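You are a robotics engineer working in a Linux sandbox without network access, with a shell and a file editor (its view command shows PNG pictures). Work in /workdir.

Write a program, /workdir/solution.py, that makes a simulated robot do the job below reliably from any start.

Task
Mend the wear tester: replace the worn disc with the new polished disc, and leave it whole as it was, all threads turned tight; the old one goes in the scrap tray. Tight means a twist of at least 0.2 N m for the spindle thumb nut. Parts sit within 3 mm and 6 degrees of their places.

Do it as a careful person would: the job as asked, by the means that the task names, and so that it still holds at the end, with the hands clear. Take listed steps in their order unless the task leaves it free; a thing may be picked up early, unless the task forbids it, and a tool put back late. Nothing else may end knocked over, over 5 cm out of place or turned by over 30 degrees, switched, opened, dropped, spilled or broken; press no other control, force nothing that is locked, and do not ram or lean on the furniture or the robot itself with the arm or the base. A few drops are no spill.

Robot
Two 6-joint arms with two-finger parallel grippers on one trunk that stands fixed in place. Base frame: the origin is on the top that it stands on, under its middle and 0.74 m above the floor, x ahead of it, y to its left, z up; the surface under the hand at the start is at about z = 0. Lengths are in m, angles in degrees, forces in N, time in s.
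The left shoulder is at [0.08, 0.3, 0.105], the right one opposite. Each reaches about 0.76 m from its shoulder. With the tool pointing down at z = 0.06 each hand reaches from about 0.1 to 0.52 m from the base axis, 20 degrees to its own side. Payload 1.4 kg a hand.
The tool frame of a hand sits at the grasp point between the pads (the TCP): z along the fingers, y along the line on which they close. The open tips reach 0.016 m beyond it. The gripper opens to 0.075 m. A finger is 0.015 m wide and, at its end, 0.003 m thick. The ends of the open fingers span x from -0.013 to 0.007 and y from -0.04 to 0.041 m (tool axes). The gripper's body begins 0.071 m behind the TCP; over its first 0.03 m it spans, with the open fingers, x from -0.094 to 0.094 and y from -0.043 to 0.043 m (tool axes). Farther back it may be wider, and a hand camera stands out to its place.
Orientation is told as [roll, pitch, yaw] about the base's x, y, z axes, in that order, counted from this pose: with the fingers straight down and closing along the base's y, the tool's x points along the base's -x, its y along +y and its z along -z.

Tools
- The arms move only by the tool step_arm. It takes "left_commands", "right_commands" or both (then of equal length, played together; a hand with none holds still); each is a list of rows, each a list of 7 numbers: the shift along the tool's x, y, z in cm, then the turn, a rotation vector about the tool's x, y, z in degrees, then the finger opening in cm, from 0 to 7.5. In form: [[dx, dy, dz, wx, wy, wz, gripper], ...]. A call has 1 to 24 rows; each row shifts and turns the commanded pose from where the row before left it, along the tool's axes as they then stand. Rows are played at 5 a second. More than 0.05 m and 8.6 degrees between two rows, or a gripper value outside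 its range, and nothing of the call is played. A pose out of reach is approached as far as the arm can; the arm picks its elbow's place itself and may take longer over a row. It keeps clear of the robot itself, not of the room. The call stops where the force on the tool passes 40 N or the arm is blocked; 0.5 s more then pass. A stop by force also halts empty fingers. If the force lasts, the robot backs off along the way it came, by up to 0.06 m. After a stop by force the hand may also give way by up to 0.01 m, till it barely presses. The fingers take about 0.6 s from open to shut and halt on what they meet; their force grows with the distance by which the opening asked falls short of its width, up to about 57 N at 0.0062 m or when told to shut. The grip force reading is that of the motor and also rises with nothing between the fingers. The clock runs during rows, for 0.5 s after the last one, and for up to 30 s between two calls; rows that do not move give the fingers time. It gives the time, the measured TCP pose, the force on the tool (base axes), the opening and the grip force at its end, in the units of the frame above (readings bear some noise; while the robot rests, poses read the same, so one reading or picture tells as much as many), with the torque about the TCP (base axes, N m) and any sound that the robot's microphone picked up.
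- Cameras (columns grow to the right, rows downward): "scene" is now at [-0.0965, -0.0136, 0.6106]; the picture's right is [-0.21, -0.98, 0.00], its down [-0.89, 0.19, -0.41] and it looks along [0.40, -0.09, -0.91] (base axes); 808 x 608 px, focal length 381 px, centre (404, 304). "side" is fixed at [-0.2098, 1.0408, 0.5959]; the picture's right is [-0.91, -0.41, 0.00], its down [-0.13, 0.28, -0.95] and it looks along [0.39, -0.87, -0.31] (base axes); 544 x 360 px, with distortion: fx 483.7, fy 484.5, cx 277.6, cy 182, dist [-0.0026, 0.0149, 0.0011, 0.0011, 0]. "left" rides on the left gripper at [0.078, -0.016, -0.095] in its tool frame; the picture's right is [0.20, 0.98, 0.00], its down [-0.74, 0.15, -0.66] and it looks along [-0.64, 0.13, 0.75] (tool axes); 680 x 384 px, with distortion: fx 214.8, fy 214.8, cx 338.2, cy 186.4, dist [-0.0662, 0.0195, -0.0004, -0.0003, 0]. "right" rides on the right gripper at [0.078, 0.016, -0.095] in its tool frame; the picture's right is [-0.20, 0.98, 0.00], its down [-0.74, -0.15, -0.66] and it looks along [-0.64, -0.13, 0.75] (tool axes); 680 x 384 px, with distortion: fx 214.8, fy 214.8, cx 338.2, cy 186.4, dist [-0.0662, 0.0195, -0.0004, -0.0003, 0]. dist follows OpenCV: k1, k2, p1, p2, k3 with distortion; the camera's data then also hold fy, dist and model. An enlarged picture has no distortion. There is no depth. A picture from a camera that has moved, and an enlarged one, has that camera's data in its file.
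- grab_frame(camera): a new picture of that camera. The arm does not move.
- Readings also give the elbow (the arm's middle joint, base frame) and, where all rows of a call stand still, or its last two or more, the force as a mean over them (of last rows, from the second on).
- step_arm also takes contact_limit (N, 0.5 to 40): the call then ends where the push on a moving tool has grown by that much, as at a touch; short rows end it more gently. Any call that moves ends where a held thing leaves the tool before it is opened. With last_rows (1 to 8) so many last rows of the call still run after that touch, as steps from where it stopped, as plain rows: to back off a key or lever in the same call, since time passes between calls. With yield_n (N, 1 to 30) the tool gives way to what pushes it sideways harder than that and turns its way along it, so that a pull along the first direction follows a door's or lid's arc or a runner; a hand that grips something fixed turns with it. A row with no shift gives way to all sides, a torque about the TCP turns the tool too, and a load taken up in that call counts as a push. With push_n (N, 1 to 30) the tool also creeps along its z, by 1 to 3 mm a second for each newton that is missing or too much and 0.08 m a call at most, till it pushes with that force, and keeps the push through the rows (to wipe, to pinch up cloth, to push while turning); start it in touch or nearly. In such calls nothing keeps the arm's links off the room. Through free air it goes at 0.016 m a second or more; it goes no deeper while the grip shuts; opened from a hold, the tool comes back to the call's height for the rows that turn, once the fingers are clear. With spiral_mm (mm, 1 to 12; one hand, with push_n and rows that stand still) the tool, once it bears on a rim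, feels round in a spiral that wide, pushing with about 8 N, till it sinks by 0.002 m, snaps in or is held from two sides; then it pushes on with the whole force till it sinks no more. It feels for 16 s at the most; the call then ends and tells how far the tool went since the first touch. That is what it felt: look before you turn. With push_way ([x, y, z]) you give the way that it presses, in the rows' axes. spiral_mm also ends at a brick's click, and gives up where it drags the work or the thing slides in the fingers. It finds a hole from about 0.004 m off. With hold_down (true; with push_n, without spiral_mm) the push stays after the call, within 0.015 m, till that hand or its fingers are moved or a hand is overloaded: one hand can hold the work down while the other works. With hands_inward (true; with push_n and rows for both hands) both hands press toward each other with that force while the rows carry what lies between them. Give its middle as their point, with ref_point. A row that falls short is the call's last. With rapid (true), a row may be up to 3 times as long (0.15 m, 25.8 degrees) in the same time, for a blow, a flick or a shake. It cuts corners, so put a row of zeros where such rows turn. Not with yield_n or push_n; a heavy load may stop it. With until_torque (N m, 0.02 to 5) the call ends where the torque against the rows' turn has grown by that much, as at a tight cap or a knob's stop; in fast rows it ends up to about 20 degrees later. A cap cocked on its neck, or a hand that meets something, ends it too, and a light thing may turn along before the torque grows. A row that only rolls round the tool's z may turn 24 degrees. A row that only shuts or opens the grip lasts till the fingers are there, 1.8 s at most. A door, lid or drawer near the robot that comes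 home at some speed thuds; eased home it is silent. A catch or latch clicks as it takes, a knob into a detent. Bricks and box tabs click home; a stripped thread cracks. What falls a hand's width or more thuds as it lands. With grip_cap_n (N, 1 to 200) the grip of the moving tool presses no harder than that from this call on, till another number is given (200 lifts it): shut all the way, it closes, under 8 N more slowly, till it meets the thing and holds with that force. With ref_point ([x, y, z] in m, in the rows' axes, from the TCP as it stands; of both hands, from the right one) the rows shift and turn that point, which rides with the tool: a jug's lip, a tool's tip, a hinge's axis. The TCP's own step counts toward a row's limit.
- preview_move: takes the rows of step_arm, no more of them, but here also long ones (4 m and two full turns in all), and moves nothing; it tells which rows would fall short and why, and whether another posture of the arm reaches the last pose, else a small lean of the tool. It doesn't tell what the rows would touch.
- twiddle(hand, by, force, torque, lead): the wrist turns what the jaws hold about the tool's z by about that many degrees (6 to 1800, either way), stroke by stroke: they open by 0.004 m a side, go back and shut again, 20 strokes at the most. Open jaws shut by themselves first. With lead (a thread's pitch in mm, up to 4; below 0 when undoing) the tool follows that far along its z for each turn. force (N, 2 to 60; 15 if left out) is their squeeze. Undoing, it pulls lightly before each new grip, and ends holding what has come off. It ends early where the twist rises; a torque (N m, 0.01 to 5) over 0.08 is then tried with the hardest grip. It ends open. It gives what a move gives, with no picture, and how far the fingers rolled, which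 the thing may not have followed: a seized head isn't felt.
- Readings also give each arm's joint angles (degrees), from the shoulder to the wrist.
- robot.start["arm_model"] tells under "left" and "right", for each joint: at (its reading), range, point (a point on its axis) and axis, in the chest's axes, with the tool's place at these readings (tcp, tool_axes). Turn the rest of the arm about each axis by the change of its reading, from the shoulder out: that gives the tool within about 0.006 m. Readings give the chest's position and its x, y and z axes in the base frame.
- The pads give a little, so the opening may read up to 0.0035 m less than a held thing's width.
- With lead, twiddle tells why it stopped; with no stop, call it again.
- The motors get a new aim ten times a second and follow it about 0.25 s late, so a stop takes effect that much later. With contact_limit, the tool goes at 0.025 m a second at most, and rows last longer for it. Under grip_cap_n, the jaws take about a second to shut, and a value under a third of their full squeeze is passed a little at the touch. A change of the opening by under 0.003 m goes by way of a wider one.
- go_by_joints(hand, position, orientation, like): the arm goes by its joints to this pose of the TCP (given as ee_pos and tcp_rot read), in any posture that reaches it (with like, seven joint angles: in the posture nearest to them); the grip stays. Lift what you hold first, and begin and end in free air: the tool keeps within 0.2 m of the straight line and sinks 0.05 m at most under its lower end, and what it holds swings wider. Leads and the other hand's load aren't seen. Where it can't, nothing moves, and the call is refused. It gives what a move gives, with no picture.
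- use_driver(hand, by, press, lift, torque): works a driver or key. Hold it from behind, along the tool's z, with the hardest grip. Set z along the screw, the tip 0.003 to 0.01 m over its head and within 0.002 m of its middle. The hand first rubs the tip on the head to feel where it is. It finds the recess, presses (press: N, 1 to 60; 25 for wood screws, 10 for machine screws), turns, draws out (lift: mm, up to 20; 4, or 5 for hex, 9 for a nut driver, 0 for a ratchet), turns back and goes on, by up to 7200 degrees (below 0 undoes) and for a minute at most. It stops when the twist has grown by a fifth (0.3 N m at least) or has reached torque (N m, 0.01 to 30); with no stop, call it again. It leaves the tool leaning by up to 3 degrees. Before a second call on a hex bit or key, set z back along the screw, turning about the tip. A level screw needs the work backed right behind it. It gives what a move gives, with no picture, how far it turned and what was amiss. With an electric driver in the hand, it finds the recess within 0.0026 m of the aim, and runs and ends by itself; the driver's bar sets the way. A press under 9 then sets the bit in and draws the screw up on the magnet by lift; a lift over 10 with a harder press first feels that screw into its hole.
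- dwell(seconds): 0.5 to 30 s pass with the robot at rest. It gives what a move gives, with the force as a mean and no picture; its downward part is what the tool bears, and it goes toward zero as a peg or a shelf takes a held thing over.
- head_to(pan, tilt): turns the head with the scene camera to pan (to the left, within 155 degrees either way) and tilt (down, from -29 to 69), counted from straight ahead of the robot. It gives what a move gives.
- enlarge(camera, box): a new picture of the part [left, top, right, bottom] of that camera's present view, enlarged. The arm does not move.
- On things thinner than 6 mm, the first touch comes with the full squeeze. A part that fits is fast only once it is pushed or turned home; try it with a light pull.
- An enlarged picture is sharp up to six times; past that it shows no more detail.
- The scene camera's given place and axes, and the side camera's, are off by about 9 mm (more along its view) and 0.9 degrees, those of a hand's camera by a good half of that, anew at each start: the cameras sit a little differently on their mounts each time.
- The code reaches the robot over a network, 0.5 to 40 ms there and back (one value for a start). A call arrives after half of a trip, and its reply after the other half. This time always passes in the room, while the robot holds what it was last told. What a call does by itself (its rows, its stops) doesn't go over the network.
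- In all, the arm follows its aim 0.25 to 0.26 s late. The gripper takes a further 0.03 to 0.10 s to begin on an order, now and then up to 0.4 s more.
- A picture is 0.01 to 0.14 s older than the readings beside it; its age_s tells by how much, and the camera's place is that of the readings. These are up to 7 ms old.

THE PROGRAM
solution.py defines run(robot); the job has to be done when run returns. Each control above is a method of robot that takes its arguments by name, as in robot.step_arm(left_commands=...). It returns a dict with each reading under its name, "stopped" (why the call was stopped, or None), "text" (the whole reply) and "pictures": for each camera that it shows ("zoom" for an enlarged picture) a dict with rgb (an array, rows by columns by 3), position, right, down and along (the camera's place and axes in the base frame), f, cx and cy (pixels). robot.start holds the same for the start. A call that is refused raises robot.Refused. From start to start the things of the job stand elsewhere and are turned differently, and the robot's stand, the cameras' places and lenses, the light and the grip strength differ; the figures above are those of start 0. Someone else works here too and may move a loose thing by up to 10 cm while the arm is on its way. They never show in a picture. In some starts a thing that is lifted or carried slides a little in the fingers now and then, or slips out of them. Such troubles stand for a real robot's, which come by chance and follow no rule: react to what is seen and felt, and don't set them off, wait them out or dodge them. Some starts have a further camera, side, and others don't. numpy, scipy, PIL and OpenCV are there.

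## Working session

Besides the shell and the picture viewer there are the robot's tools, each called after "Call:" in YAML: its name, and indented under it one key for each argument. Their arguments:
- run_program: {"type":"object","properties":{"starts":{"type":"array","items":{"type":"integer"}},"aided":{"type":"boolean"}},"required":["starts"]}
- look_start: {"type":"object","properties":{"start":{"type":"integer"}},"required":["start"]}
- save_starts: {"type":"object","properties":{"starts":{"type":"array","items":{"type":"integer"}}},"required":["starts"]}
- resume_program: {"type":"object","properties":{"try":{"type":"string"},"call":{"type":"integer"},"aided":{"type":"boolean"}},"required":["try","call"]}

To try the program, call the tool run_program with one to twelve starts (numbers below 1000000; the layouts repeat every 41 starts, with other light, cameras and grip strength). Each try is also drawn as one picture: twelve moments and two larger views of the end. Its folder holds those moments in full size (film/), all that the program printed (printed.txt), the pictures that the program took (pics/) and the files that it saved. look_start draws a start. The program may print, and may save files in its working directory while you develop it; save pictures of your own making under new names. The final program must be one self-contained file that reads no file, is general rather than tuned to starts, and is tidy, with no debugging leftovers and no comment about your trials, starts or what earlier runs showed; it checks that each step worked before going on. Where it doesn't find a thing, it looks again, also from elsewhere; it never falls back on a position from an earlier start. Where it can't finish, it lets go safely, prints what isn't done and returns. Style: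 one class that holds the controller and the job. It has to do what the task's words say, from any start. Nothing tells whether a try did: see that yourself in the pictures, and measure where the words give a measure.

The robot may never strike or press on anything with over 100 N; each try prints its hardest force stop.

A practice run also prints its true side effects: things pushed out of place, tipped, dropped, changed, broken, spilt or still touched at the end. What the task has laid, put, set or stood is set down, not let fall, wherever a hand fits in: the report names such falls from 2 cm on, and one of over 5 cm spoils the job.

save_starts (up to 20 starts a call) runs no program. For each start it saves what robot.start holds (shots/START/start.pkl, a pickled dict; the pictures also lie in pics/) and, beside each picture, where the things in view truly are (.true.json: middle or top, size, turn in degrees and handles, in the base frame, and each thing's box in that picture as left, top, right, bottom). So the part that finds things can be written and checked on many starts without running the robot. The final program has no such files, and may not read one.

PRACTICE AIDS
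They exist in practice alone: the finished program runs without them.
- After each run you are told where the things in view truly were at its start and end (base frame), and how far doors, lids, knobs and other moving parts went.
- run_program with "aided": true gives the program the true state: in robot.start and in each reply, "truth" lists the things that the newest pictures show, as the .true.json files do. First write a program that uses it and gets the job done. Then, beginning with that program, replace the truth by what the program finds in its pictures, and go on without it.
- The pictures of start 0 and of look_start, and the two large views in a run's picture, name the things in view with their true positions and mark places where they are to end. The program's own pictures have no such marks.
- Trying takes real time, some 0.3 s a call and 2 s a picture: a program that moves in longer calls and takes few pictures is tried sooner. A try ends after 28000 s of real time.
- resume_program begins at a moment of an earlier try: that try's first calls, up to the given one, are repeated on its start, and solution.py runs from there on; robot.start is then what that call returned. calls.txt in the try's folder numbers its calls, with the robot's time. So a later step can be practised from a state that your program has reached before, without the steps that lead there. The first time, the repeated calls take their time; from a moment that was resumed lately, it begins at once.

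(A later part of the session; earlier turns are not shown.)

View /workdir/runs/020_start23/film.png

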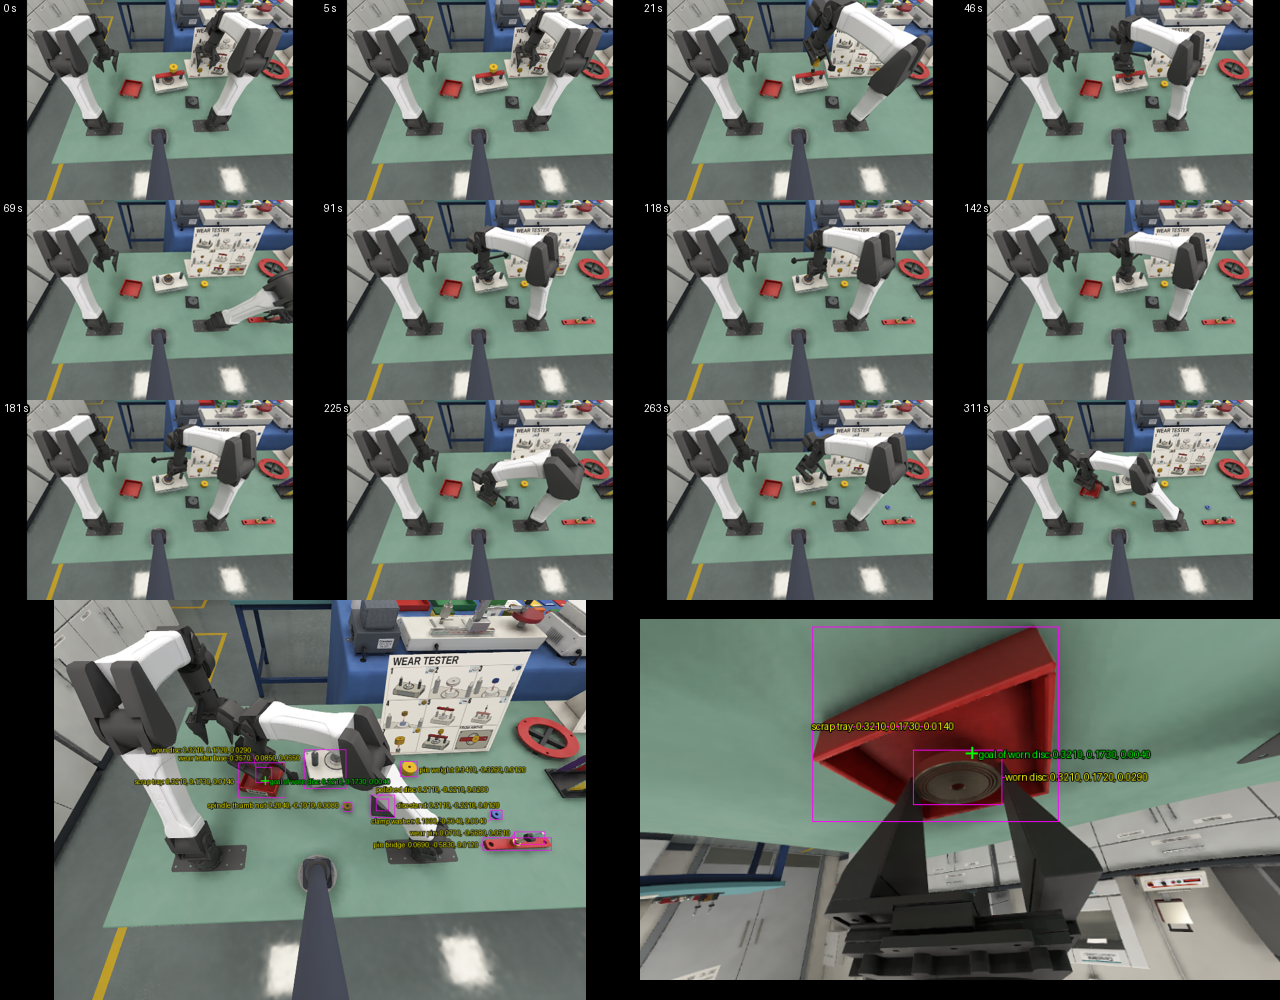

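```bash
cd /workdir; ls dev; wc -l dev/p*.py; cat dev/build.sh
```

```text
G.pkl
GF.pkl
GF2.pkl
all0.png
all1.png
ba.py
ba0.py
build.sh
chk.py
e1.py
e2.py
e3.py
ed.py
fing0.py
fing1.py
geo.py
hook.py
kin.py
lg.sh
load.py
m.png
mk.sh
mo.py
mosaic.py
p1_math.py
p2_shapes.py
p3_vision.py
p4_things.py
p5_arms.py
p6_table.py
p7_job.py
prog.py
refit.py
sf.py
t1.py
t10.py
t11.py
t12.py
t13.py
t14.py
t2.py
t3.py
t4.py
t5.py
t6.py
t7.py
t8.py
t9.py
tplan.py
vis0.py
x_nut.py
x_nut2.py
x_sp.py
    96 dev/p1_math.py
    82 dev/p2_shapes.py
   224 dev/p3_vision.py
   118 dev/p4_things.py
    59 dev/p5_arms.py
    77 dev/p6_table.py
   705 dev/p7_job.py
  1361 dev/prog.py
  2722 total
#!/bin/bash
# build.sh            -> solution.py with the dev hook; build.sh final -> without; extra args: python lines appended
cd /workdir/dev; cat p1_math.py p2_shapes.py p3_vision.py p4_things.py p5_arms.py p6_table.py p7_job.py > /workdir/dev/prog.py
if [ "$1" = final ]; then cp prog.py ../solution.py; else cat prog.py hook.py > ../solution.py; for l in "$@"; do echo "$l" >> ../solution.py; done; fi
python3 -m py_compile ../solution.py
```

```bash
cd /workdir/dev; cat p1_math.py p2_shapes.py p4_things.py
```

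```text
from functools import lru_cache
from types import SimpleNamespace as NS

import cv2
import numpy as np
from scipy.ndimage import distance_transform_edt, gaussian_filter1d, maximum_filter
from scipy.spatial import ConvexHull
from scipy.spatial.transform import Rotation

MM = 1e-3
DEG = np.pi / 180
UP = np.array([0.0, 0.0, 1.0])
FINGERS_DOWN = np.diag([-1.0, 1.0, -1.0, 1.0])


# ---------------------------------------------------------------- poses (4 x 4 matrices)

def shift(x=0.0, y=0.0, z=0.0):
    T = np.eye(4)
    T[:3, 3] = x, y, z
    return T


def turn(x=0.0, y=0.0, z=0.0):
    """Pose from a rotation vector in degrees."""
    return motion([0, 0, 0, x * DEG, y * DEG, z * DEG])


def motion(d):
    """Pose from a shift (m) and a rotation vector (rad)."""
    T = shift(*d[:3])
    T[:3, :3] = cv2.Rodrigues(np.array(d[3:], float))[0]
    return T


def rotvec(T):
    return Rotation.from_matrix(T[:3, :3]).as_rotvec()


def inv(T):
    out = np.eye(4)
    out[:3, :3] = T[:3, :3].T
    out[:3, 3] = -T[:3, :3].T @ T[:3, 3]
    return out


def carry(T, points):
    return np.asarray(points) @ T[:3, :3].T + T[:3, 3]


def at(T, position):
    """The orientation of T at another position."""
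    out = T.copy()
    out[:3, 3] = position
    return out


def raised(T, height):
    return shift(z=height) @ T


def unit(v):
    return v / np.maximum(np.linalg.norm(v, axis=-1, keepdims=True), 1e-12)


def wrap(angle, period=360.0):
    return (angle + period / 2) % period - period / 2


def yaw_of(T):
    return np.arctan2(T[1, 0], T[0, 0]) / DEG


def tilt_of(T):
    return np.arccos(np.clip(T[2, 2], -1, 1)) / DEG


def upright(T, height):
    """T stood upright at this height."""
    return shift(T[0, 3], T[1, 3], height) @ turn(z=yaw_of(T))


def difference(A, B):
    """The shift and rotation vector, in base axes, that lead from B to A."""
    return np.r_[A[:3, 3] - B[:3, 3], rotvec(A @ inv(B))]


def nudged(T, d):
    return at(motion(d) @ T, T[:3, 3] + d[:3])


def blend(A, B, s):
    """The pose a share s of the way from A to B."""
    T = A @ motion(np.r_[0, 0, 0, s * rotvec(inv(A) @ B)])
    return at(T, A[:3, 3] + s * (B[:3, 3] - A[:3, 3]))


# ---------------------------------------------------------------- shapes (given in mm)

GREEN, WHITE, RED, PALE = (135, 170, 145), (230, 226, 216), (200, 38, 46), (160, 170, 160)
YELLOW, BLUE, BRASS = (232, 190, 35), (32, 52, 140), (175, 135, 50)
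DARK, BROWN, STRIPE, METAL = (62, 62, 66), (135, 100, 80), (25, 95, 70), (np.nan,) * 3


def solid(corners, colour, lines=(), rings=(), barrel=None, wire=0.0, outline_only=False):
    """A convex body and those of its edges that are looked for. With no corners it is a mere
    mark, or a wire of the given radius."""
    corners = np.array(corners, float).reshape(-1, 3) * MM
    planes = np.unique(ConvexHull(corners).equations.round(7), axis=0) if len(corners) else None
    return NS(corners=corners, planes=planes, colour=np.array(colour, float), wire=wire * MM,
              outline_only=outline_only, lines=[np.array(line, float) * MM for line in lines],
              rings=[np.array(ring, float) * MM for ring in rings],
              barrel=None if barrel is None else np.array(barrel, float) * MM)


def cylinder(radius, z0, z1, colour, x=0.0, edges='top foot side', bevel=0.0, outline_only=False):
    """An upright cylinder; its rims are taken at the middle of their bevel."""
    rim, foot, top = radius - bevel / 2, z0 + bevel / 2, z1 - bevel / 2
    corners = [(x + rim * np.cos(a), rim * np.sin(a), z) for a in np.arange(32) * np.pi / 16 for z in (foot, top)]
    rings = [(x, 0, z, rim) for name, z in (('foot', foot), ('top', top)) if name in edges]
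    barrel = (x, radius, radius, z0 + bevel, z1 - bevel) if 'side' in edges else None
    return solid(corners, colour, rings=rings, barrel=barrel, outline_only=outline_only)


def cone(r0, z0, r1, z1, colour):
    """An upright cone from radius r0 at z0 to a blunt tip of radius r1 at z1."""
    corners = [(r * np.cos(a), r * np.sin(a), z) for a in np.arange(16) * np.pi / 8 for r, z in ((r0, z0), (r1, z1))]
    return solid(corners, colour, rings=[(0, 0, z1, r1)], barrel=(0, r0, r1, z0, z1))


def block(x0, x1, y0, y1, z0, z1, colour, corner=0.0, bevel=0.0, edges=True):
    """An upright box whose upright edges are cut by corner and whose level ones by bevel."""
    levels = [(z0, bevel), (z0 + bevel, 0), (z1 - bevel, 0), (z1, bevel)] if bevel else [(z0, 0), (z1, 0)]
    lines = []
    for z, inset in levels:
        lines += [[(x0 + corner, y, z), (x1 - corner, y, z)] for y in (y0 + inset, y1 - inset)]
        lines += [[(x, y0 + corner, z), (x, y1 - corner, z)] for x in (x0 + inset, x1 - inset)]
    return solid(lines, colour, lines if edges else (), outline_only=bevel > 0)



def hexagon(across, z0, z1, colour):
    """An upright six-sided prism with two flats facing along y."""
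    rim = [(across / 3 ** 0.5 * np.cos(a), across / 3 ** 0.5 * np.sin(a)) for a in np.arange(7) * np.pi / 3]
    lines = [[(*a, z), (*b, z)] for a, b in zip(rim, rim[1:]) for z in (z0, z1)]
    return solid(lines, colour, lines + [[(*a, z0), (*a, z1)] for a in rim[1:]], outline_only=True)


def corners_of(bodies):
    return np.vstack([carry(T, solid.corners) for solids, T in bodies for solid in solids])


def surface_points(solids, spacing):
    """Points spread over the faces of the solids."""
    clouds = []
    for corners in (s.corners for s in solids if len(s.corners)):
        for a, b, c in corners[ConvexHull(corners).simplices]:
            n = int(max(np.linalg.norm(b - a), np.linalg.norm(c - a), np.linalg.norm(c - b)) / spacing) + 1
            u, v = np.triu_indices(n + 1)
            clouds.append(a + np.outer(u / n, b - a) + np.outer(1 - v / n, c - a))
    points = np.vstack(clouds)
    return points[np.unique((points / spacing).round(), axis=0, return_index=True)[1]]


def distance_to_bodies(points, bodies):
    """Each point's distance to the nearest solid (a lower bound, negative inside)."""
    nearest = np.full(len(points), np.inf)
    for solids, T in bodies:
        local = carry(inv(T), points)
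        for solid in solids:
            if solid.planes is not None:
                nearest = np.minimum(nearest, (solid.planes[:, :3] @ local.T + solid.planes[:, 3:]).max(0))
    return nearest


def distance_to_segment(points, a, b):
    s = np.clip((points - a) @ (b - a) / max((b - a) @ (b - a), 1e-9), 0, 1)
    return np.linalg.norm(points - a - np.outer(s, b - a), axis=1)


@lru_cache
def finger_solids(gap):
    """Both fingers in the tool frame, with the outline that the hand's own camera sees."""
    tip_in, tip_out, tip_far = (6.9, 0, 16), (6.85, 3.16, 14.2), (-5.75, 0, 15.8)
    bend, shoulder, root_far = (7.2, 7.6, -11.6), (7.2, 23.5, -49.6), (-49.4, 0, -44.5)
    middle = (-25.6, 0, -11.6)
    solids = []
    for side in (-1, 1):
        def place(*points):
            return [(x, side * (gap / MM / 2 + y), z) for x, y, z in points]
        solids += [solid(place(tip_in, tip_out, tip_far, bend, middle, (7.2, 0, -11.6), (-20, 7.6, -11.6)), DARK,
                         [place(tip_out, bend), place(tip_in, tip_far), place(tip_far, middle)]),
                   solid(place(bend, middle, (7.2, 0, -11.6), shoulder, root_far, (7.2, 0, -62), (7.2, 26, -62),
                               (-60, 0, -62), (-60, 22, -62)), DARK,
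                         [place(bend, (7.2, 21.1, -43.9)), place(middle, (-42.3, 0, -34.6))])]
    return solids


GRIPPER_BODY = [block(-94, 8, -46, 46, -86, -56, DARK, edges=False), cylinder(32, -165, -86, DARK, -44, edges='')]
CAMERA_BODY = [block(8, 98, -40, 40, -125, -72, DARK, edges=False)]
BACKDROP = [block(-2000, 2000, -2000, 2000, 300, 320, PALE, edges=False),
            block(-400, -380, -2000, 2000, -2000, 300, PALE, edges=False)]
TABLE = ([block(-2000, 2000, -2000, 2000, -20, 0, GREEN, edges=False)], np.eye(4))
POLE = (np.zeros(3), 0.6 * UP, 0.05)
FINGERTIP = np.array([1, 0, 16]) * MM
WIDE_OPEN, FINGER_ROOM = 75 * MM, 10 * MM
MOST_LAG = np.array([15 * MM] * 3 + [4 * DEG] * 3)


@lru_cache
def hand_cloud(gap):
    return np.vstack([surface_points(finger_solids(gap), 8 * MM), surface_points(GRIPPER_BODY + CAMERA_BODY, 0.02)])


def thing(solids, outline, height, colour, symmetry, width=0, tips=0, leans=()):
    """A thing with its origin on its foot. outline: (x0, x1, y0, y1) from above; symmetry: the turn
    that leaves it the same (0 if round). A part is gripped across its width with the fingertips
    at the height tips, the tool leaning by one of leans (the best first)."""
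    return NS(solids=solids, outline=np.array(outline) * MM, height=height * MM, colour=colour,
              symmetry=symmetry, width=width * MM, tips=tips * MM, leans=leans)


def round_part(solids, radius, height, colour, tips, leans):
    return thing(solids, (-radius, radius) * 2, height, colour, 0, 2 * radius, tips, leans)


def bore(radius, z):
    return solid([], METAL, rings=[(0, 0, z, radius)])


# The tester's frame: origin on the table under the spindle, x along the bridge toward the pin.
THINGS = {
    'tester': thing([block(-99.7, 119.7, -67, 56.7, 4.5, 44, WHITE, 4, 1.8),
                     solid([], DARK, rings=[(0, 0, 45.9, 38.5)], wire=1.9),
                     solid([], STRIPE, [[(-60, -66.8, 35.6), (80, -66.8, 35.6)]], wire=1.0),
                     cylinder(10.8, 44, 93, DARK, -72, 'foot side'), cylinder(10.8, 44, 93, DARK, 88, 'foot side'),
                     cylinder(4, 93, 109, METAL, -72, ''), cylinder(6, 93, 109, METAL, 88, ''),
                     cylinder(20, 44, 58, METAL, edges=''), cylinder(4, 58, 82, METAL, edges='')],
                    (-100, 120, -67, 57), 44, WHITE, 360),
    'stand': thing([block(-42, 42, -42, 42, 2.4, 4.5, DARK, 2, 0.7), cylinder(20, 4.5, 16, DARK, edges='')],
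                   (-42, 42, -42, 42), 16, DARK, 90),
    'tray': thing([block(-60, 60, -60, 60, 0, 27.5, RED, 1.5, 0.8)], (-60, 60, -60, 60), 28, RED, 90),
    'weight': round_part([cylinder(24, 0, 24, YELLOW, bevel=0.8)], 24, 24, YELLOW, 3, (20, 25, 30, 35)),
    'pin': thing([cone(4.9, 5, 0.8, 0, METAL), cylinder(4.9, 5, 58.6, METAL, edges=''), hexagon(21, 58.6, 69.8, DARK),
                  cylinder(3.9, 69.8, 100, METAL, edges='side'), cone(3.9, 100, 2.75, 102, METAL)],
                 (-12, 12, -12, 12), 102, DARK, 60, 21, 54, (20, 25, 30, 15, 35)),
    'bridge': thing([block(-94, 94, -14, 14, 0.3, 11.8, RED, 7), cylinder(10.7, 11.8, 24, BRASS, 15, 'foot side')],
                    (-94, 94, -14, 14), 24, RED, 360, 28, 1.5, (0, 5, 10)),
    'nut': round_part([cylinder(9, 0, 4.3, BRASS, edges=''), cylinder(12.9, 4.3, 15, BRASS), bore(5, 15)],
                      13.3, 15, BRASS, 4.5, (0,)),
    'washer': round_part([cylinder(14, 0, 8, BLUE, bevel=0.6), bore(4.5, 8)], 14, 8, BLUE, 0.8, (0, 5, 10)),
    'worn disc': round_part([cylinder(29, 0, 8, METAL, bevel=0.8), bore(4.7, 8)], 29, 8, BROWN, -1,
                            (10, 17, 24, 30, 3)),
    'new disc': round_part([cylinder(29, 0.6, 8.2, METAL, bevel=0.8), bore(4.4, 8)], 29, 8, PALE, -3,
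                           (8, 15, 0, 22, -10, -20, -30)),
}

# (part, what it sits on): x and z of its seat, and the height at which it comes free (mm).
SEATS = {('weight', 'pin'): (0, 70, 102), ('pin', 'bridge'): (15, -27, 24), ('bridge', 'tester'): (8, 93, 109),
         ('nut', 'tester'): (0, 74, 83.5), ('washer', 'tester'): (0, 66, 83.5), ('worn disc', 'tester'): (0, 58, 83.5),
         ('new disc', 'tester'): (0, 58, 83.5), ('new disc', 'stand'): (0, 16, 24), ('worn disc', 'tray'): (0, 4, 28)}
AS_FOUND = {'weight': 'pin', 'pin': 'bridge', 'bridge': 'tester', 'nut': 'tester', 'washer': 'tester',
            'worn disc': 'tester', 'new disc': 'stand'}
STEPS = [('weight', 'table'), ('bridge', 'table'), ('nut', 'table'), ('washer', 'table'), ('worn disc', 'tray'),
         ('new disc', 'tester'), ('washer', 'tester'), ('nut', 'tester'), ('bridge', 'tester'), ('weight', 'pin')]
PITCH, THREAD, NUT_OPENING = 1.25 * MM, 8 * MM, 56 * MM
TIGHT = 0.45  # N m as read, which includes the joints' friction
# The pin stays in the bridge's bush. How far its tip is under the bridge, by what bears the bridge:
PIN_DROP = {'tester': 27 * MM, 'table': 0.0, 'hand': 34.6 * MM}


def seat(name, support):
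    x, z, _ = SEATS[name, support]
    return shift(x * MM, 0, z * MM)


def engagement(name, support):
    """How far a part has to rise to come free of its support."""
    _, z, free = SEATS.get((name, support), (0, 0, 0))
    return (free - z) * MM


def grip_on(part, lean, tips):
    """The tool's pose in a part's frame, heading along its x, the lowest fingertip at the height tips."""
    T = turn(y=-lean) @ FINGERS_DOWN
    return at(T, (tips + 6 * MM * np.sin(abs(lean) * DEG)) * UP - T[:3, :3] @ FINGERTIP)


def centred(grip, part):
    """A part's pose in the tool frame once the fingers have pushed it to their middle and squared it."""
    X = grip @ shift(z=carry(inv(grip), [0, 0, 0])[2])
    X = motion([0, 0, 0, *np.cross(X[:3, 2], unit(X[:3, 2] * (1, 0, 1)))]) @ at(X, 0)
    if part.symmetry:
        X = X @ turn(z=-wrap(np.arctan2(-X[1, 0], X[1, 1]) / -DEG, min(part.symmetry, 180)))
    height = carry(inv(grip), [0, 0, 0])[2]
    return at(X, carry(grip, height * UP) * (1, 0, 1)) @ shift(z=-height)
```

```bash
cd /workdir/dev; cat p3_vision.py p5_arms.py p6_table.py
```

```text
# ---------------------------------------------------------------- fitting shapes to pictures

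def make_view(picture, pose=None):
    """A picture with its lens; pose is the camera's (x right, y down, z along the view)."""
    if pose is None:
        axes = np.array([picture['right'], picture['down'], picture['along']]).T
        pose = shift(*picture['position'])
        pose[:3, :3] = Rotation.from_matrix(axes).as_matrix()
    rgb = np.asarray(picture['rgb'], np.float32)
    return NS(rgb=rgb, pose=pose, dist=picture.get('dist'), size=np.array(rgb.shape[1::-1]),
              f=np.array([picture['f'], picture.get('fy', picture['f'])]),
              c=np.array([picture['cx'], picture['cy']]) - 0.5)


def project(view, points):
    local = carry(inv(view.pose), points)
    xy = local[..., :2] / np.maximum(local[..., 2:], MM)
    if view.dist is not None:
        k1, k2, p1, p2, k3 = view.dist
        x, y = xy[..., 0], xy[..., 1]
        r2 = np.minimum(x * x + y * y, 6.0)
        gain = 1 + r2 * (k1 + r2 * (k2 + r2 * k3))
        xy = np.stack([x * gain + 2 * p1 * x * y + p2 * (r2 + 2 * x * x),
                       y * gain + 2 * p2 * x * y + p1 * (r2 + 2 * y * y)], -1)
    return xy * view.f + view.c


def in_picture(view, pixels, margin=0.0):
    return np.all((pixels >= margin) & (pixels <= view.size - 1 - margin), -1)


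def back_project(view, pixels, height):
    """Where the rays through these pixels meet a level plane."""
    xy = (np.asarray(pixels, float).reshape(-1, 2) - view.c) / view.f
    if view.dist is not None:
        xy = cv2.undistortPoints(xy[:, None], np.eye(3), np.array(view.dist, float))[:, 0]
    rays = np.c_[xy, np.ones(len(xy))] @ view.pose[:3, :3].T
    eye = view.pose[:3, 3]
    return eye + rays * ((height - eye[2]) / np.minimum(rays[:, 2], -1e-6))[:, None]


def sample(image, pixels):
    grid = np.asarray(pixels, np.float32).reshape(len(pixels), -1, 2)
    values = cv2.remap(image, grid, None, cv2.INTER_LINEAR, borderMode=cv2.BORDER_REPLICATE)
    return values.reshape(np.shape(pixels)[:-1] + image.shape[2:])


def cast(bodies, eye, points, grow=0.0):
    """For rays from the eye through the points: the first hit (1 = at the point) and its colour."""
    first = np.full(len(points), np.inf)
    colour = np.full((len(points), 3), np.nan)
    for solids, T in bodies:
        origin = carry(inv(T), eye)
        rays = carry(inv(T), points) - origin
        for solid in solids:
            if solid.planes is None:
                continue
            slope = rays @ solid.planes[:, :3].T
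            outside = solid.planes[:, :3] @ origin + solid.planes[:, 3] - grow
            t = -outside / np.where(np.abs(slope) < 1e-12, 1e-12, slope)
            entries = np.where(slope < 0, t, -np.inf)
            enter, leave = entries.max(1), np.where(slope < 0, np.inf, t).min(1)
            hit = (enter < leave) & (enter > 0) & (enter < first)
            facing_up = solid.planes[entries[hit].argmax(1), :3] @ T[2, :3]
            first[hit] = enter[hit]
            colour[hit] = np.outer(0.75 + 0.25 * np.maximum(facing_up, 0), solid.colour)
    return first, colour


def contours(bodies, eye, spacing):
    """Points and tangents along the bodies' edges and silhouettes, and each point's solid."""
    points, tangents, owners = [], [], []
    for solids, T in bodies:
        origin = carry(inv(T), eye)
        for solid in solids:
            lines, curves = list(solid.lines), []
            if solid.barrel is not None:
                x, r0, r1, z0, z1 = solid.barrel
                away = origin[:2] - (x, 0)
                radius = r0 + (r1 - r0) * (origin[2] - z0) / (z1 - z0)
                spread = np.arccos(np.clip(radius / max(np.linalg.norm(away), 1e-9), -1, 1))
                for a in np.arctan2(away[1], away[0]) + np.array([spread, -spread]):
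                    lines.append(np.array([(x + r * np.cos(a), r * np.sin(a), z) for r, z in ((r0, z0), (r1, z1))]))
            for a, b in lines:
                n = max(int(np.linalg.norm(b - a) / spacing + 0.37), 1)
                curves.append((a + np.outer((np.arange(n) + 0.75) / (n + 0.5), b - a), np.tile(unit(b - a), (n, 1))))
            for x, y, z, radius in solid.rings:
                n = max(int(2 * np.pi * radius / spacing + 0.37), 12)
                cos, sin = np.cos(np.arange(n) * 2 * np.pi / n), np.sin(np.arange(n) * 2 * np.pi / n)
                curves.append((np.c_[x + radius * cos, y + radius * sin, np.full(n, z)], np.c_[-sin, cos, 0 * cos]))
            for curve, tangent in curves:
                for side in (1, -1) if solid.wire else (1,):
                    outward = unit(np.cross(side * tangent, curve - origin))
                    points.append(carry(T, curve + solid.wire * outward))
                    tangents.append(side * tangent @ T[:3, :3].T)
                    owners += [solid] * len(curve)
    return np.vstack(points), np.vstack(tangents), owners


def visible_edges(view, bodies, others, spacing):
    """Edge points of the bodies that this view shows, with the change of colour across each."""
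    eye, scene = view.pose[:3, 3], bodies + others
    points, tangents, owners = contours(bodies, eye, spacing)
    ahead = (points - eye) @ view.pose[:3, 2] > 0.02
    index = np.flatnonzero(ahead & in_picture(view, project(view, points), 3))
    wire = np.array([owners[i].wire for i in index])
    clearance = (cast(scene, eye, points[index], -0.35 * MM)[0] - 1) * np.linalg.norm(points[index] - eye, axis=1)
    index = index[clearance > -2 * wire]
    points, across = points[index], unit(np.cross(tangents[index], points[index] - eye))
    pixels = project(view, points)
    along = unit(project(view, points + 0.1 * MM * tangents[index]) - pixels)
    normal = np.c_[-along[:, 1], along[:, 0]]
    normal *= np.sign(np.sum(normal * (project(view, points + MM * across) - pixels), 1))[:, None]
    (far_a, colour_a), (far_b, colour_b) = (cast(scene, eye, points + side * 0.8 * MM * across) for side in (-1, 1))
    far_a, far_b = ((far - 1) * np.linalg.norm(points - eye, axis=1) for far in (far_a, far_b))
    keep = np.minimum(far_a, far_b) > -9 * MM
    for k, i in enumerate(index):
        if owners[i].wire:
            colour_a[k] = owners[i].colour
        elif owners[i].planes is None:
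            colour_a[k] = np.nan
        elif owners[i].outline_only:
            keep[k] &= np.ptp(np.nan_to_num(unit(np.array([colour_a[k], colour_b[k]]))), axis=0).max() > 1e-6
    change = colour_b - colour_a
    keep &= ~(np.linalg.norm(change, axis=1) < 12)
    return NS(index=index[keep], points=points[keep], pixels=pixels[keep], normal=normal[keep],
              along=along[keep], change=unit(change[keep]))


def edge_strength(gradient, change):
    """How well colour gradients (edge, place, rgb) match the expected changes; 0 to 1."""
    size = np.linalg.norm(gradient, axis=-1)
    signed = np.sum(gradient * change[:, None], -1)
    signed = np.where(signed > 0.45 * size, signed, 0.0)
    strength = np.where(np.isnan(change[:, :1]), 0.6 * size, signed)
    return strength / (strength + 12.0)


def match_edges(view, edges, reach):
    """Pixel offset along each normal to the best picture edge, and that edge's strength."""
    steps = np.arange(-reach - 3, reach + 3.01, 0.5)
    line = edges.pixels[:, None] + steps[:, None] * edges.normal[:, None]
    profile = sum(sample(view.rgb, line + k * edges.along[:, None]) for k in (-1.5, 0, 1.5)) / 3
    strength = edge_strength(2 * gaussian_filter1d(profile, 1.6, axis=1, order=1), edges.change)
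    left, mid, right = strength[:, :-2], strength[:, 1:-1], strength[:, 2:]
    peaks = (mid > left) & (mid >= right) & (mid > 0.17) & (np.abs(steps[1:-1]) <= reach)
    merit = peaks * mid * np.exp(-0.5 * (steps[1:-1] / (0.7 * reach)) ** 2)
    rows, best = np.arange(len(merit)), merit.argmax(1)
    a, b, c = left[rows, best], mid[rows, best], right[rows, best]
    fine = np.clip(0.25 * (a - c) / np.minimum(a - 2 * b + c, -1e-9), -0.25, 0.25)
    return steps[1:-1][best] + fine, np.where(merit[rows, best] > 0, b, 0.0)


def likely_shifts(view, edges, reach, count):
    """The picture shifts, up to reach pixels, at which the expected edges show best."""
    pick = np.linspace(0, len(edges.pixels) - 1, min(len(edges.pixels), 260)).astype(int)
    step = max(reach / 16, 1.0)
    soft = cv2.GaussianBlur(view.rgb, (0, 0), step)
    span = np.arange(-reach, reach + 0.01, step)
    grid = np.stack(np.meshgrid(span, span), -1).reshape(-1, 2)
    spots, reach_out = edges.pixels[pick, None] + grid, step * edges.normal[pick, None]
    gradient = (sample(soft, spots + reach_out) - sample(soft, spots - reach_out)) / 2
    score = edge_strength(gradient, edges.change[pick]).mean(0).reshape(len(span), -1)
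    peaks = np.flatnonzero((score == maximum_filter(score, 5)) & (score > 0.75 * score.max()))
    return grid[peaks[np.argsort(-score.ravel()[peaks])][:count]]


def pixel_jacobian(view, points, pivot):
    """Pixels per small motion of the points, the motion given in the pivot's frame."""
    base = project(view, points)
    moved = [carry(pivot @ motion(1e-5 * e) @ inv(pivot), points) for e in np.eye(6)]
    return np.stack([(project(view, m) - base) / 1e-5 for m in moved], -1)


def fit_shapes(views, bodies, others, pivot, sigma, search, spacing=2.5 * MM):
    """Moves the bodies as one until their edges lie on those in the views.

    sigma is the expected error (3 shifts, 3 turns in the pivot's frame) and search the farthest
    that an edge may be off (m). Gives the motion, the share of edges found and their number.
    """
    prior = np.diag(1 / np.square(sigma))

    def moved(d):
        D = pivot @ motion(d) @ inv(pivot)
        return D, [(solids, D @ T) for solids, T in bodies]

    def refine(d, reaches):
        for reach in reaches:
            D, now = moved(d)
            rows, offsets, strengths = [np.zeros((0, 6))], [[]], [[]]
            for view in views:
                edges = visible_edges(view, now, others, spacing)
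                if len(edges.points):
                    scale = max(view.f[0] / np.median(np.linalg.norm(edges.points - view.pose[:3, 3], axis=1))
                                * 0.55 * MM, 1.0)
                    offset, strength = match_edges(view, edges, reach * scale)
                    J = pixel_jacobian(view, edges.points, at(pivot, carry(D, pivot[:3, 3])))
                    rows.append(np.einsum('ni,nij->nj', edges.normal, J) / np.sqrt(scale))
                    offsets.append(offset / np.sqrt(scale))
                    strengths.append(strength)
            J, offset, strength = np.vstack(rows), np.concatenate(offsets), np.concatenate(strengths)
            step = np.zeros(6)
            for width in np.array([1.6, 1.2, 0.9, 0.7, 0.7]) * reach:
                weight = strength * np.maximum(1 - ((offset - J @ step) / width) ** 2, 0) ** 2
                information = J.T @ (weight[:, None] * J) + prior
                step = np.linalg.solve(information, J.T @ (weight * offset) - prior @ d)
            d = np.r_[d[:3] + step[:3], rotvec(motion(step) @ motion(d))]
        good = (strength > 0) & (np.abs(offset - J @ step) < 1.0)
        return NS(d=d, motion=moved(d)[0], count=int(good.sum()), share=good.sum() / max(len(good), 1),
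                  merit=weight.sum() / (len(good) + 20), spread=np.sqrt(np.diag(np.linalg.inv(information))))

    view = views[0]
    edges = visible_edges(view, bodies, others, spacing)
    starts = [np.zeros(6)]
    if len(edges.points) >= 8:
        reach = search * view.f[0] / np.median(np.linalg.norm(edges.points - view.pose[:3, 3], axis=1))
        if reach > 4:
            J = pixel_jacobian(view, edges.points, pivot)
            gain = np.linalg.solve(np.einsum('nij,nik->jk', J, J) / len(J) + prior, J.mean(0).T)
            starts = [gain @ s for s in likely_shifts(view, edges, reach, 3)] or starts
    best = max((refine(d, (7, 5, 3.5)) for d in starts), key=lambda found: found.merit)
    return refine(best.d, (3, 2.5, 2))


# ---------------------------------------------------------------- the arms

def arm_geometry(model, chest):
    """Link lengths and joint limits from the robot's own description of an arm."""
    points, angles = np.array(model['point']) + chest, model['at']
    tool_z = np.array(model['tool_axes'][2])
    tcp = np.array(model['tcp']) + chest
    upper, fore = points[3] - points[1], points[4] - points[3]
    drop = (points[5] - points[4]) @ tool_z
    return NS(base=points[0] * (1, 1, 0), shoulder=(np.hypot(*(points[1] - points[0])[:2]), points[1][2]),
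              upper=np.linalg.norm(upper), fore=np.linalg.norm(fore), drop=drop,
              wrist=np.array(model['tool_axes']) @ (points[4] + drop * tool_z - tcp) * (1, 0, 1),
              crook=angles[1] + angles[3] - np.arctan2(np.hypot(*fore[:2]), fore[2]) / DEG,
              limits=np.array(model['range'])[[1, 3, 4]], roll=model['range'][6][1])


def posture(arm, T):
    """For a tool pose: the least room to a joint's end (degrees), the wrist's roll and the joints' places."""
    wrist = carry(T, arm.wrist)
    bearing = np.arctan2(*(wrist - arm.base)[1::-1])
    plane = turn(z=bearing / DEG)
    pitch, lean, roll = Rotation.from_matrix((inv(plane) @ T @ FINGERS_DOWN)[:3, :3]).as_euler('YXZ')
    outward = plane[:3, 0]
    shoulder = arm.base + arm.shoulder[0] * outward + arm.shoulder[1] * UP
    knuckle = wrist + arm.drop * (np.sin(pitch) * outward + np.cos(pitch) * UP)
    reach = np.linalg.norm(knuckle - shoulder)
    if not abs(arm.upper - arm.fore) + 0.02 < reach < arm.upper + arm.fore - 0.004:
        return NS(room=-90.0, roll=roll / DEG, joints=np.array([shoulder, shoulder, knuckle, wrist]))
    slope = np.arctan2((knuckle - shoulder) @ outward, (knuckle - shoulder) @ UP)
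    upper = slope - np.arccos((arm.upper ** 2 + reach ** 2 - arm.fore ** 2) / (2 * arm.upper * reach))
    fore = slope + np.arccos((arm.fore ** 2 + reach ** 2 - arm.upper ** 2) / (2 * arm.fore * reach))
    angles = np.array([upper / DEG, (fore - upper) / DEG + arm.crook, 180 + (pitch - fore) / DEG - arm.crook])
    room = min(*(angles - arm.limits[:, 0]), *(arm.limits[:, 1] - angles),
               80 - abs(lean) / DEG, arm.roll - abs(roll) / DEG)
    elbow = shoulder + arm.upper * (np.sin(upper) * outward + np.cos(upper) * UP)
    return NS(room=room, roll=roll / DEG, joints=np.array([shoulder, elbow, knuckle, wrist]))


def nominal_mount(hand):
    """The hand camera's pose in the tool frame, as built."""
    s = 1 if hand == 'right' else -1
    T = shift(0.078, 0.016 * s, -0.095)
    axes = [[-0.2048 * s, 0.9788, 0], [-0.7394, -0.1543 * s, -0.6554], [-0.6414, -0.1346 * s, 0.7553]]
    T[:3, :3] = Rotation.from_matrix(np.transpose(axes)).as_matrix()
    return T


def polar(arm, T):
    """A tool pose as bearing, radius and height about the arm's base, then pitch, side lean and roll."""
    x, y, z = T[:3, 3] - arm.base
    bearing = np.arctan2(y, x) / DEG
    angles = Rotation.from_matrix((turn(z=-bearing) @ T @ FINGERS_DOWN)[:3, :3]).as_euler('YXZ', degrees=True)
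    return np.r_[bearing, np.hypot(x, y), z, angles]


def from_polar(arm, q):
    return (shift(*arm.base) @ turn(z=q[0]) @ shift(q[1], 0, q[2]) @ turn(y=q[3]) @ turn(x=q[4]) @ turn(z=q[5])
            @ FINGERS_DOWN)


# ---------------------------------------------------------------- the table seen from above

CELL = 4 * MM
GRID = np.stack(np.meshgrid(np.arange(-0.2, 0.8, CELL), np.arange(-0.9, 0.8, CELL), [0.0], indexing='ij'), -1)[:, :, 0]


def cell_values(field, points):
    index = np.clip(((points[..., :2] - GRID[0, 0, :2]) / CELL).round().astype(int), 0, np.array(field.shape) - 1)
    return field[index[..., 0], index[..., 1]]


def likeness(colours, colour):
    """1 for this colour in brighter or dimmer light, toward 0 for others."""
    ratio = np.log((colours + 20.0) / (np.array(colour) + 20.0))
    light = ratio.mean(-1)
    tolerance = 0.085 if colour == GREEN else 0.13 + 0.15 * np.ptp(np.log(colour))
    return np.exp(-np.sum((ratio - light[..., None]) ** 2, -1) / tolerance ** 2 - (light / 0.7) ** 2)


def outline_mask(view, clouds):
    """The pixels covered by the convex hulls of these point clouds."""
    mask = np.zeros(view.size[::-1], np.uint8)
    for cloud in clouds:
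        cloud = cloud[(cloud - view.pose[:3, 3]) @ view.pose[:3, 2] > 0.01]
        if len(cloud):
            pixels = np.clip(project(view, cloud), -3000, 3000).round().astype(np.int32)
            cv2.fillConvexPoly(mask, cv2.convexHull(pixels), 1)
    return mask


def top_view(view, hidden, height):
    """The colours on a level plane, cell by cell, balanced on the table's green, and which are in sight."""
    pixels = project(view, GRID + height * UP)
    colours = sample(view.rgb, pixels)
    seen = in_picture(view, pixels) & (sample(hidden, pixels) == 0) & ((GRID - view.pose[:3, 3]) @ view.pose[:3, 2] > 0.05)
    near = seen & (np.abs(GRID[..., 0] - 0.2) < 0.2) & (np.abs(GRID[..., 1] + 0.1) < 0.4)
    return colours * (GREEN / np.median(colours[near], axis=0)), seen


def likely_places(view, hidden, thing, count):
    """Poses on the table where something of this thing's colour and outline stands free."""
    colours, seen = top_view(view, hidden, thing.height / 2)
    bare = likeness(colours, GREEN)
    inside = np.where(seen, (likeness(colours, thing.colour) + 1 - bare) / 2, 0.35).astype(np.float32)
    around = np.where(seen, bare, 0.5).astype(np.float32)
    centre, half = thing.outline.reshape(2, 2).mean(1), np.ptp(thing.outline.reshape(2, 2), axis=1) / 2
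    rim = 4 * MM + min(thing.height, 0.05) / 3
    n = int((np.linalg.norm(half) + 2 * rim + 0.02) / CELL)
    offsets = np.stack(np.meshgrid(*[np.arange(-n, n + 1) * CELL] * 2, indexing='ij'), -1)
    yaws, scores = np.arange(0, min(thing.symmetry, 180) or 1, 7.5), []
    for yaw in yaws:
        local = offsets @ turn(z=yaw)[:2, :2]
        out = (np.abs(local) - half).max(-1) if thing.symmetry else np.linalg.norm(local, axis=-1) - half[0]
        core, ring = (out < 0).astype(np.float32), ((out > rim) & (out < rim + 14 * MM)).astype(np.float32)
        scores.append(cv2.filter2D(inside, -1, core / core.sum()) * cv2.filter2D(around, -1, ring / ring.sum()) ** 0.7)
    score = np.max(scores, 0)
    peaks = np.argwhere((score == maximum_filter(score, 11)) & (score > max(0.3, 0.7 * score.max())))
    places = []
    for i, j in sorted(peaks, key=lambda peak: -score[tuple(peak)])[:count]:
        yaw = yaws[np.argmax([s[i, j] for s in scores])]
        places += [shift(*GRID[i, j]) @ turn(z=yaw + flip) @ shift(*-centre)
                   for flip in ((0, 180) if thing.symmetry == 360 else (0,))]
    return places


def zoom_box(view, points, most=5.0):
    """A box of the picture's own shape around these points."""
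    pixels = np.clip(project(view, points), 0, view.size)
    scale = np.clip((np.ptp(pixels, axis=0) / view.size).max(), 1 / most, 1.0)
    corner = np.clip((pixels.min(0) + pixels.max(0) - scale * view.size) / 2, 0, (1 - scale) * view.size)
    return [int(round(v)) for v in (*corner, *(corner + scale * view.size))]


def padded(points, margin):
    return np.vstack([points + sign * margin * axis for axis in np.eye(3) for sign in (-1, 1)])
```

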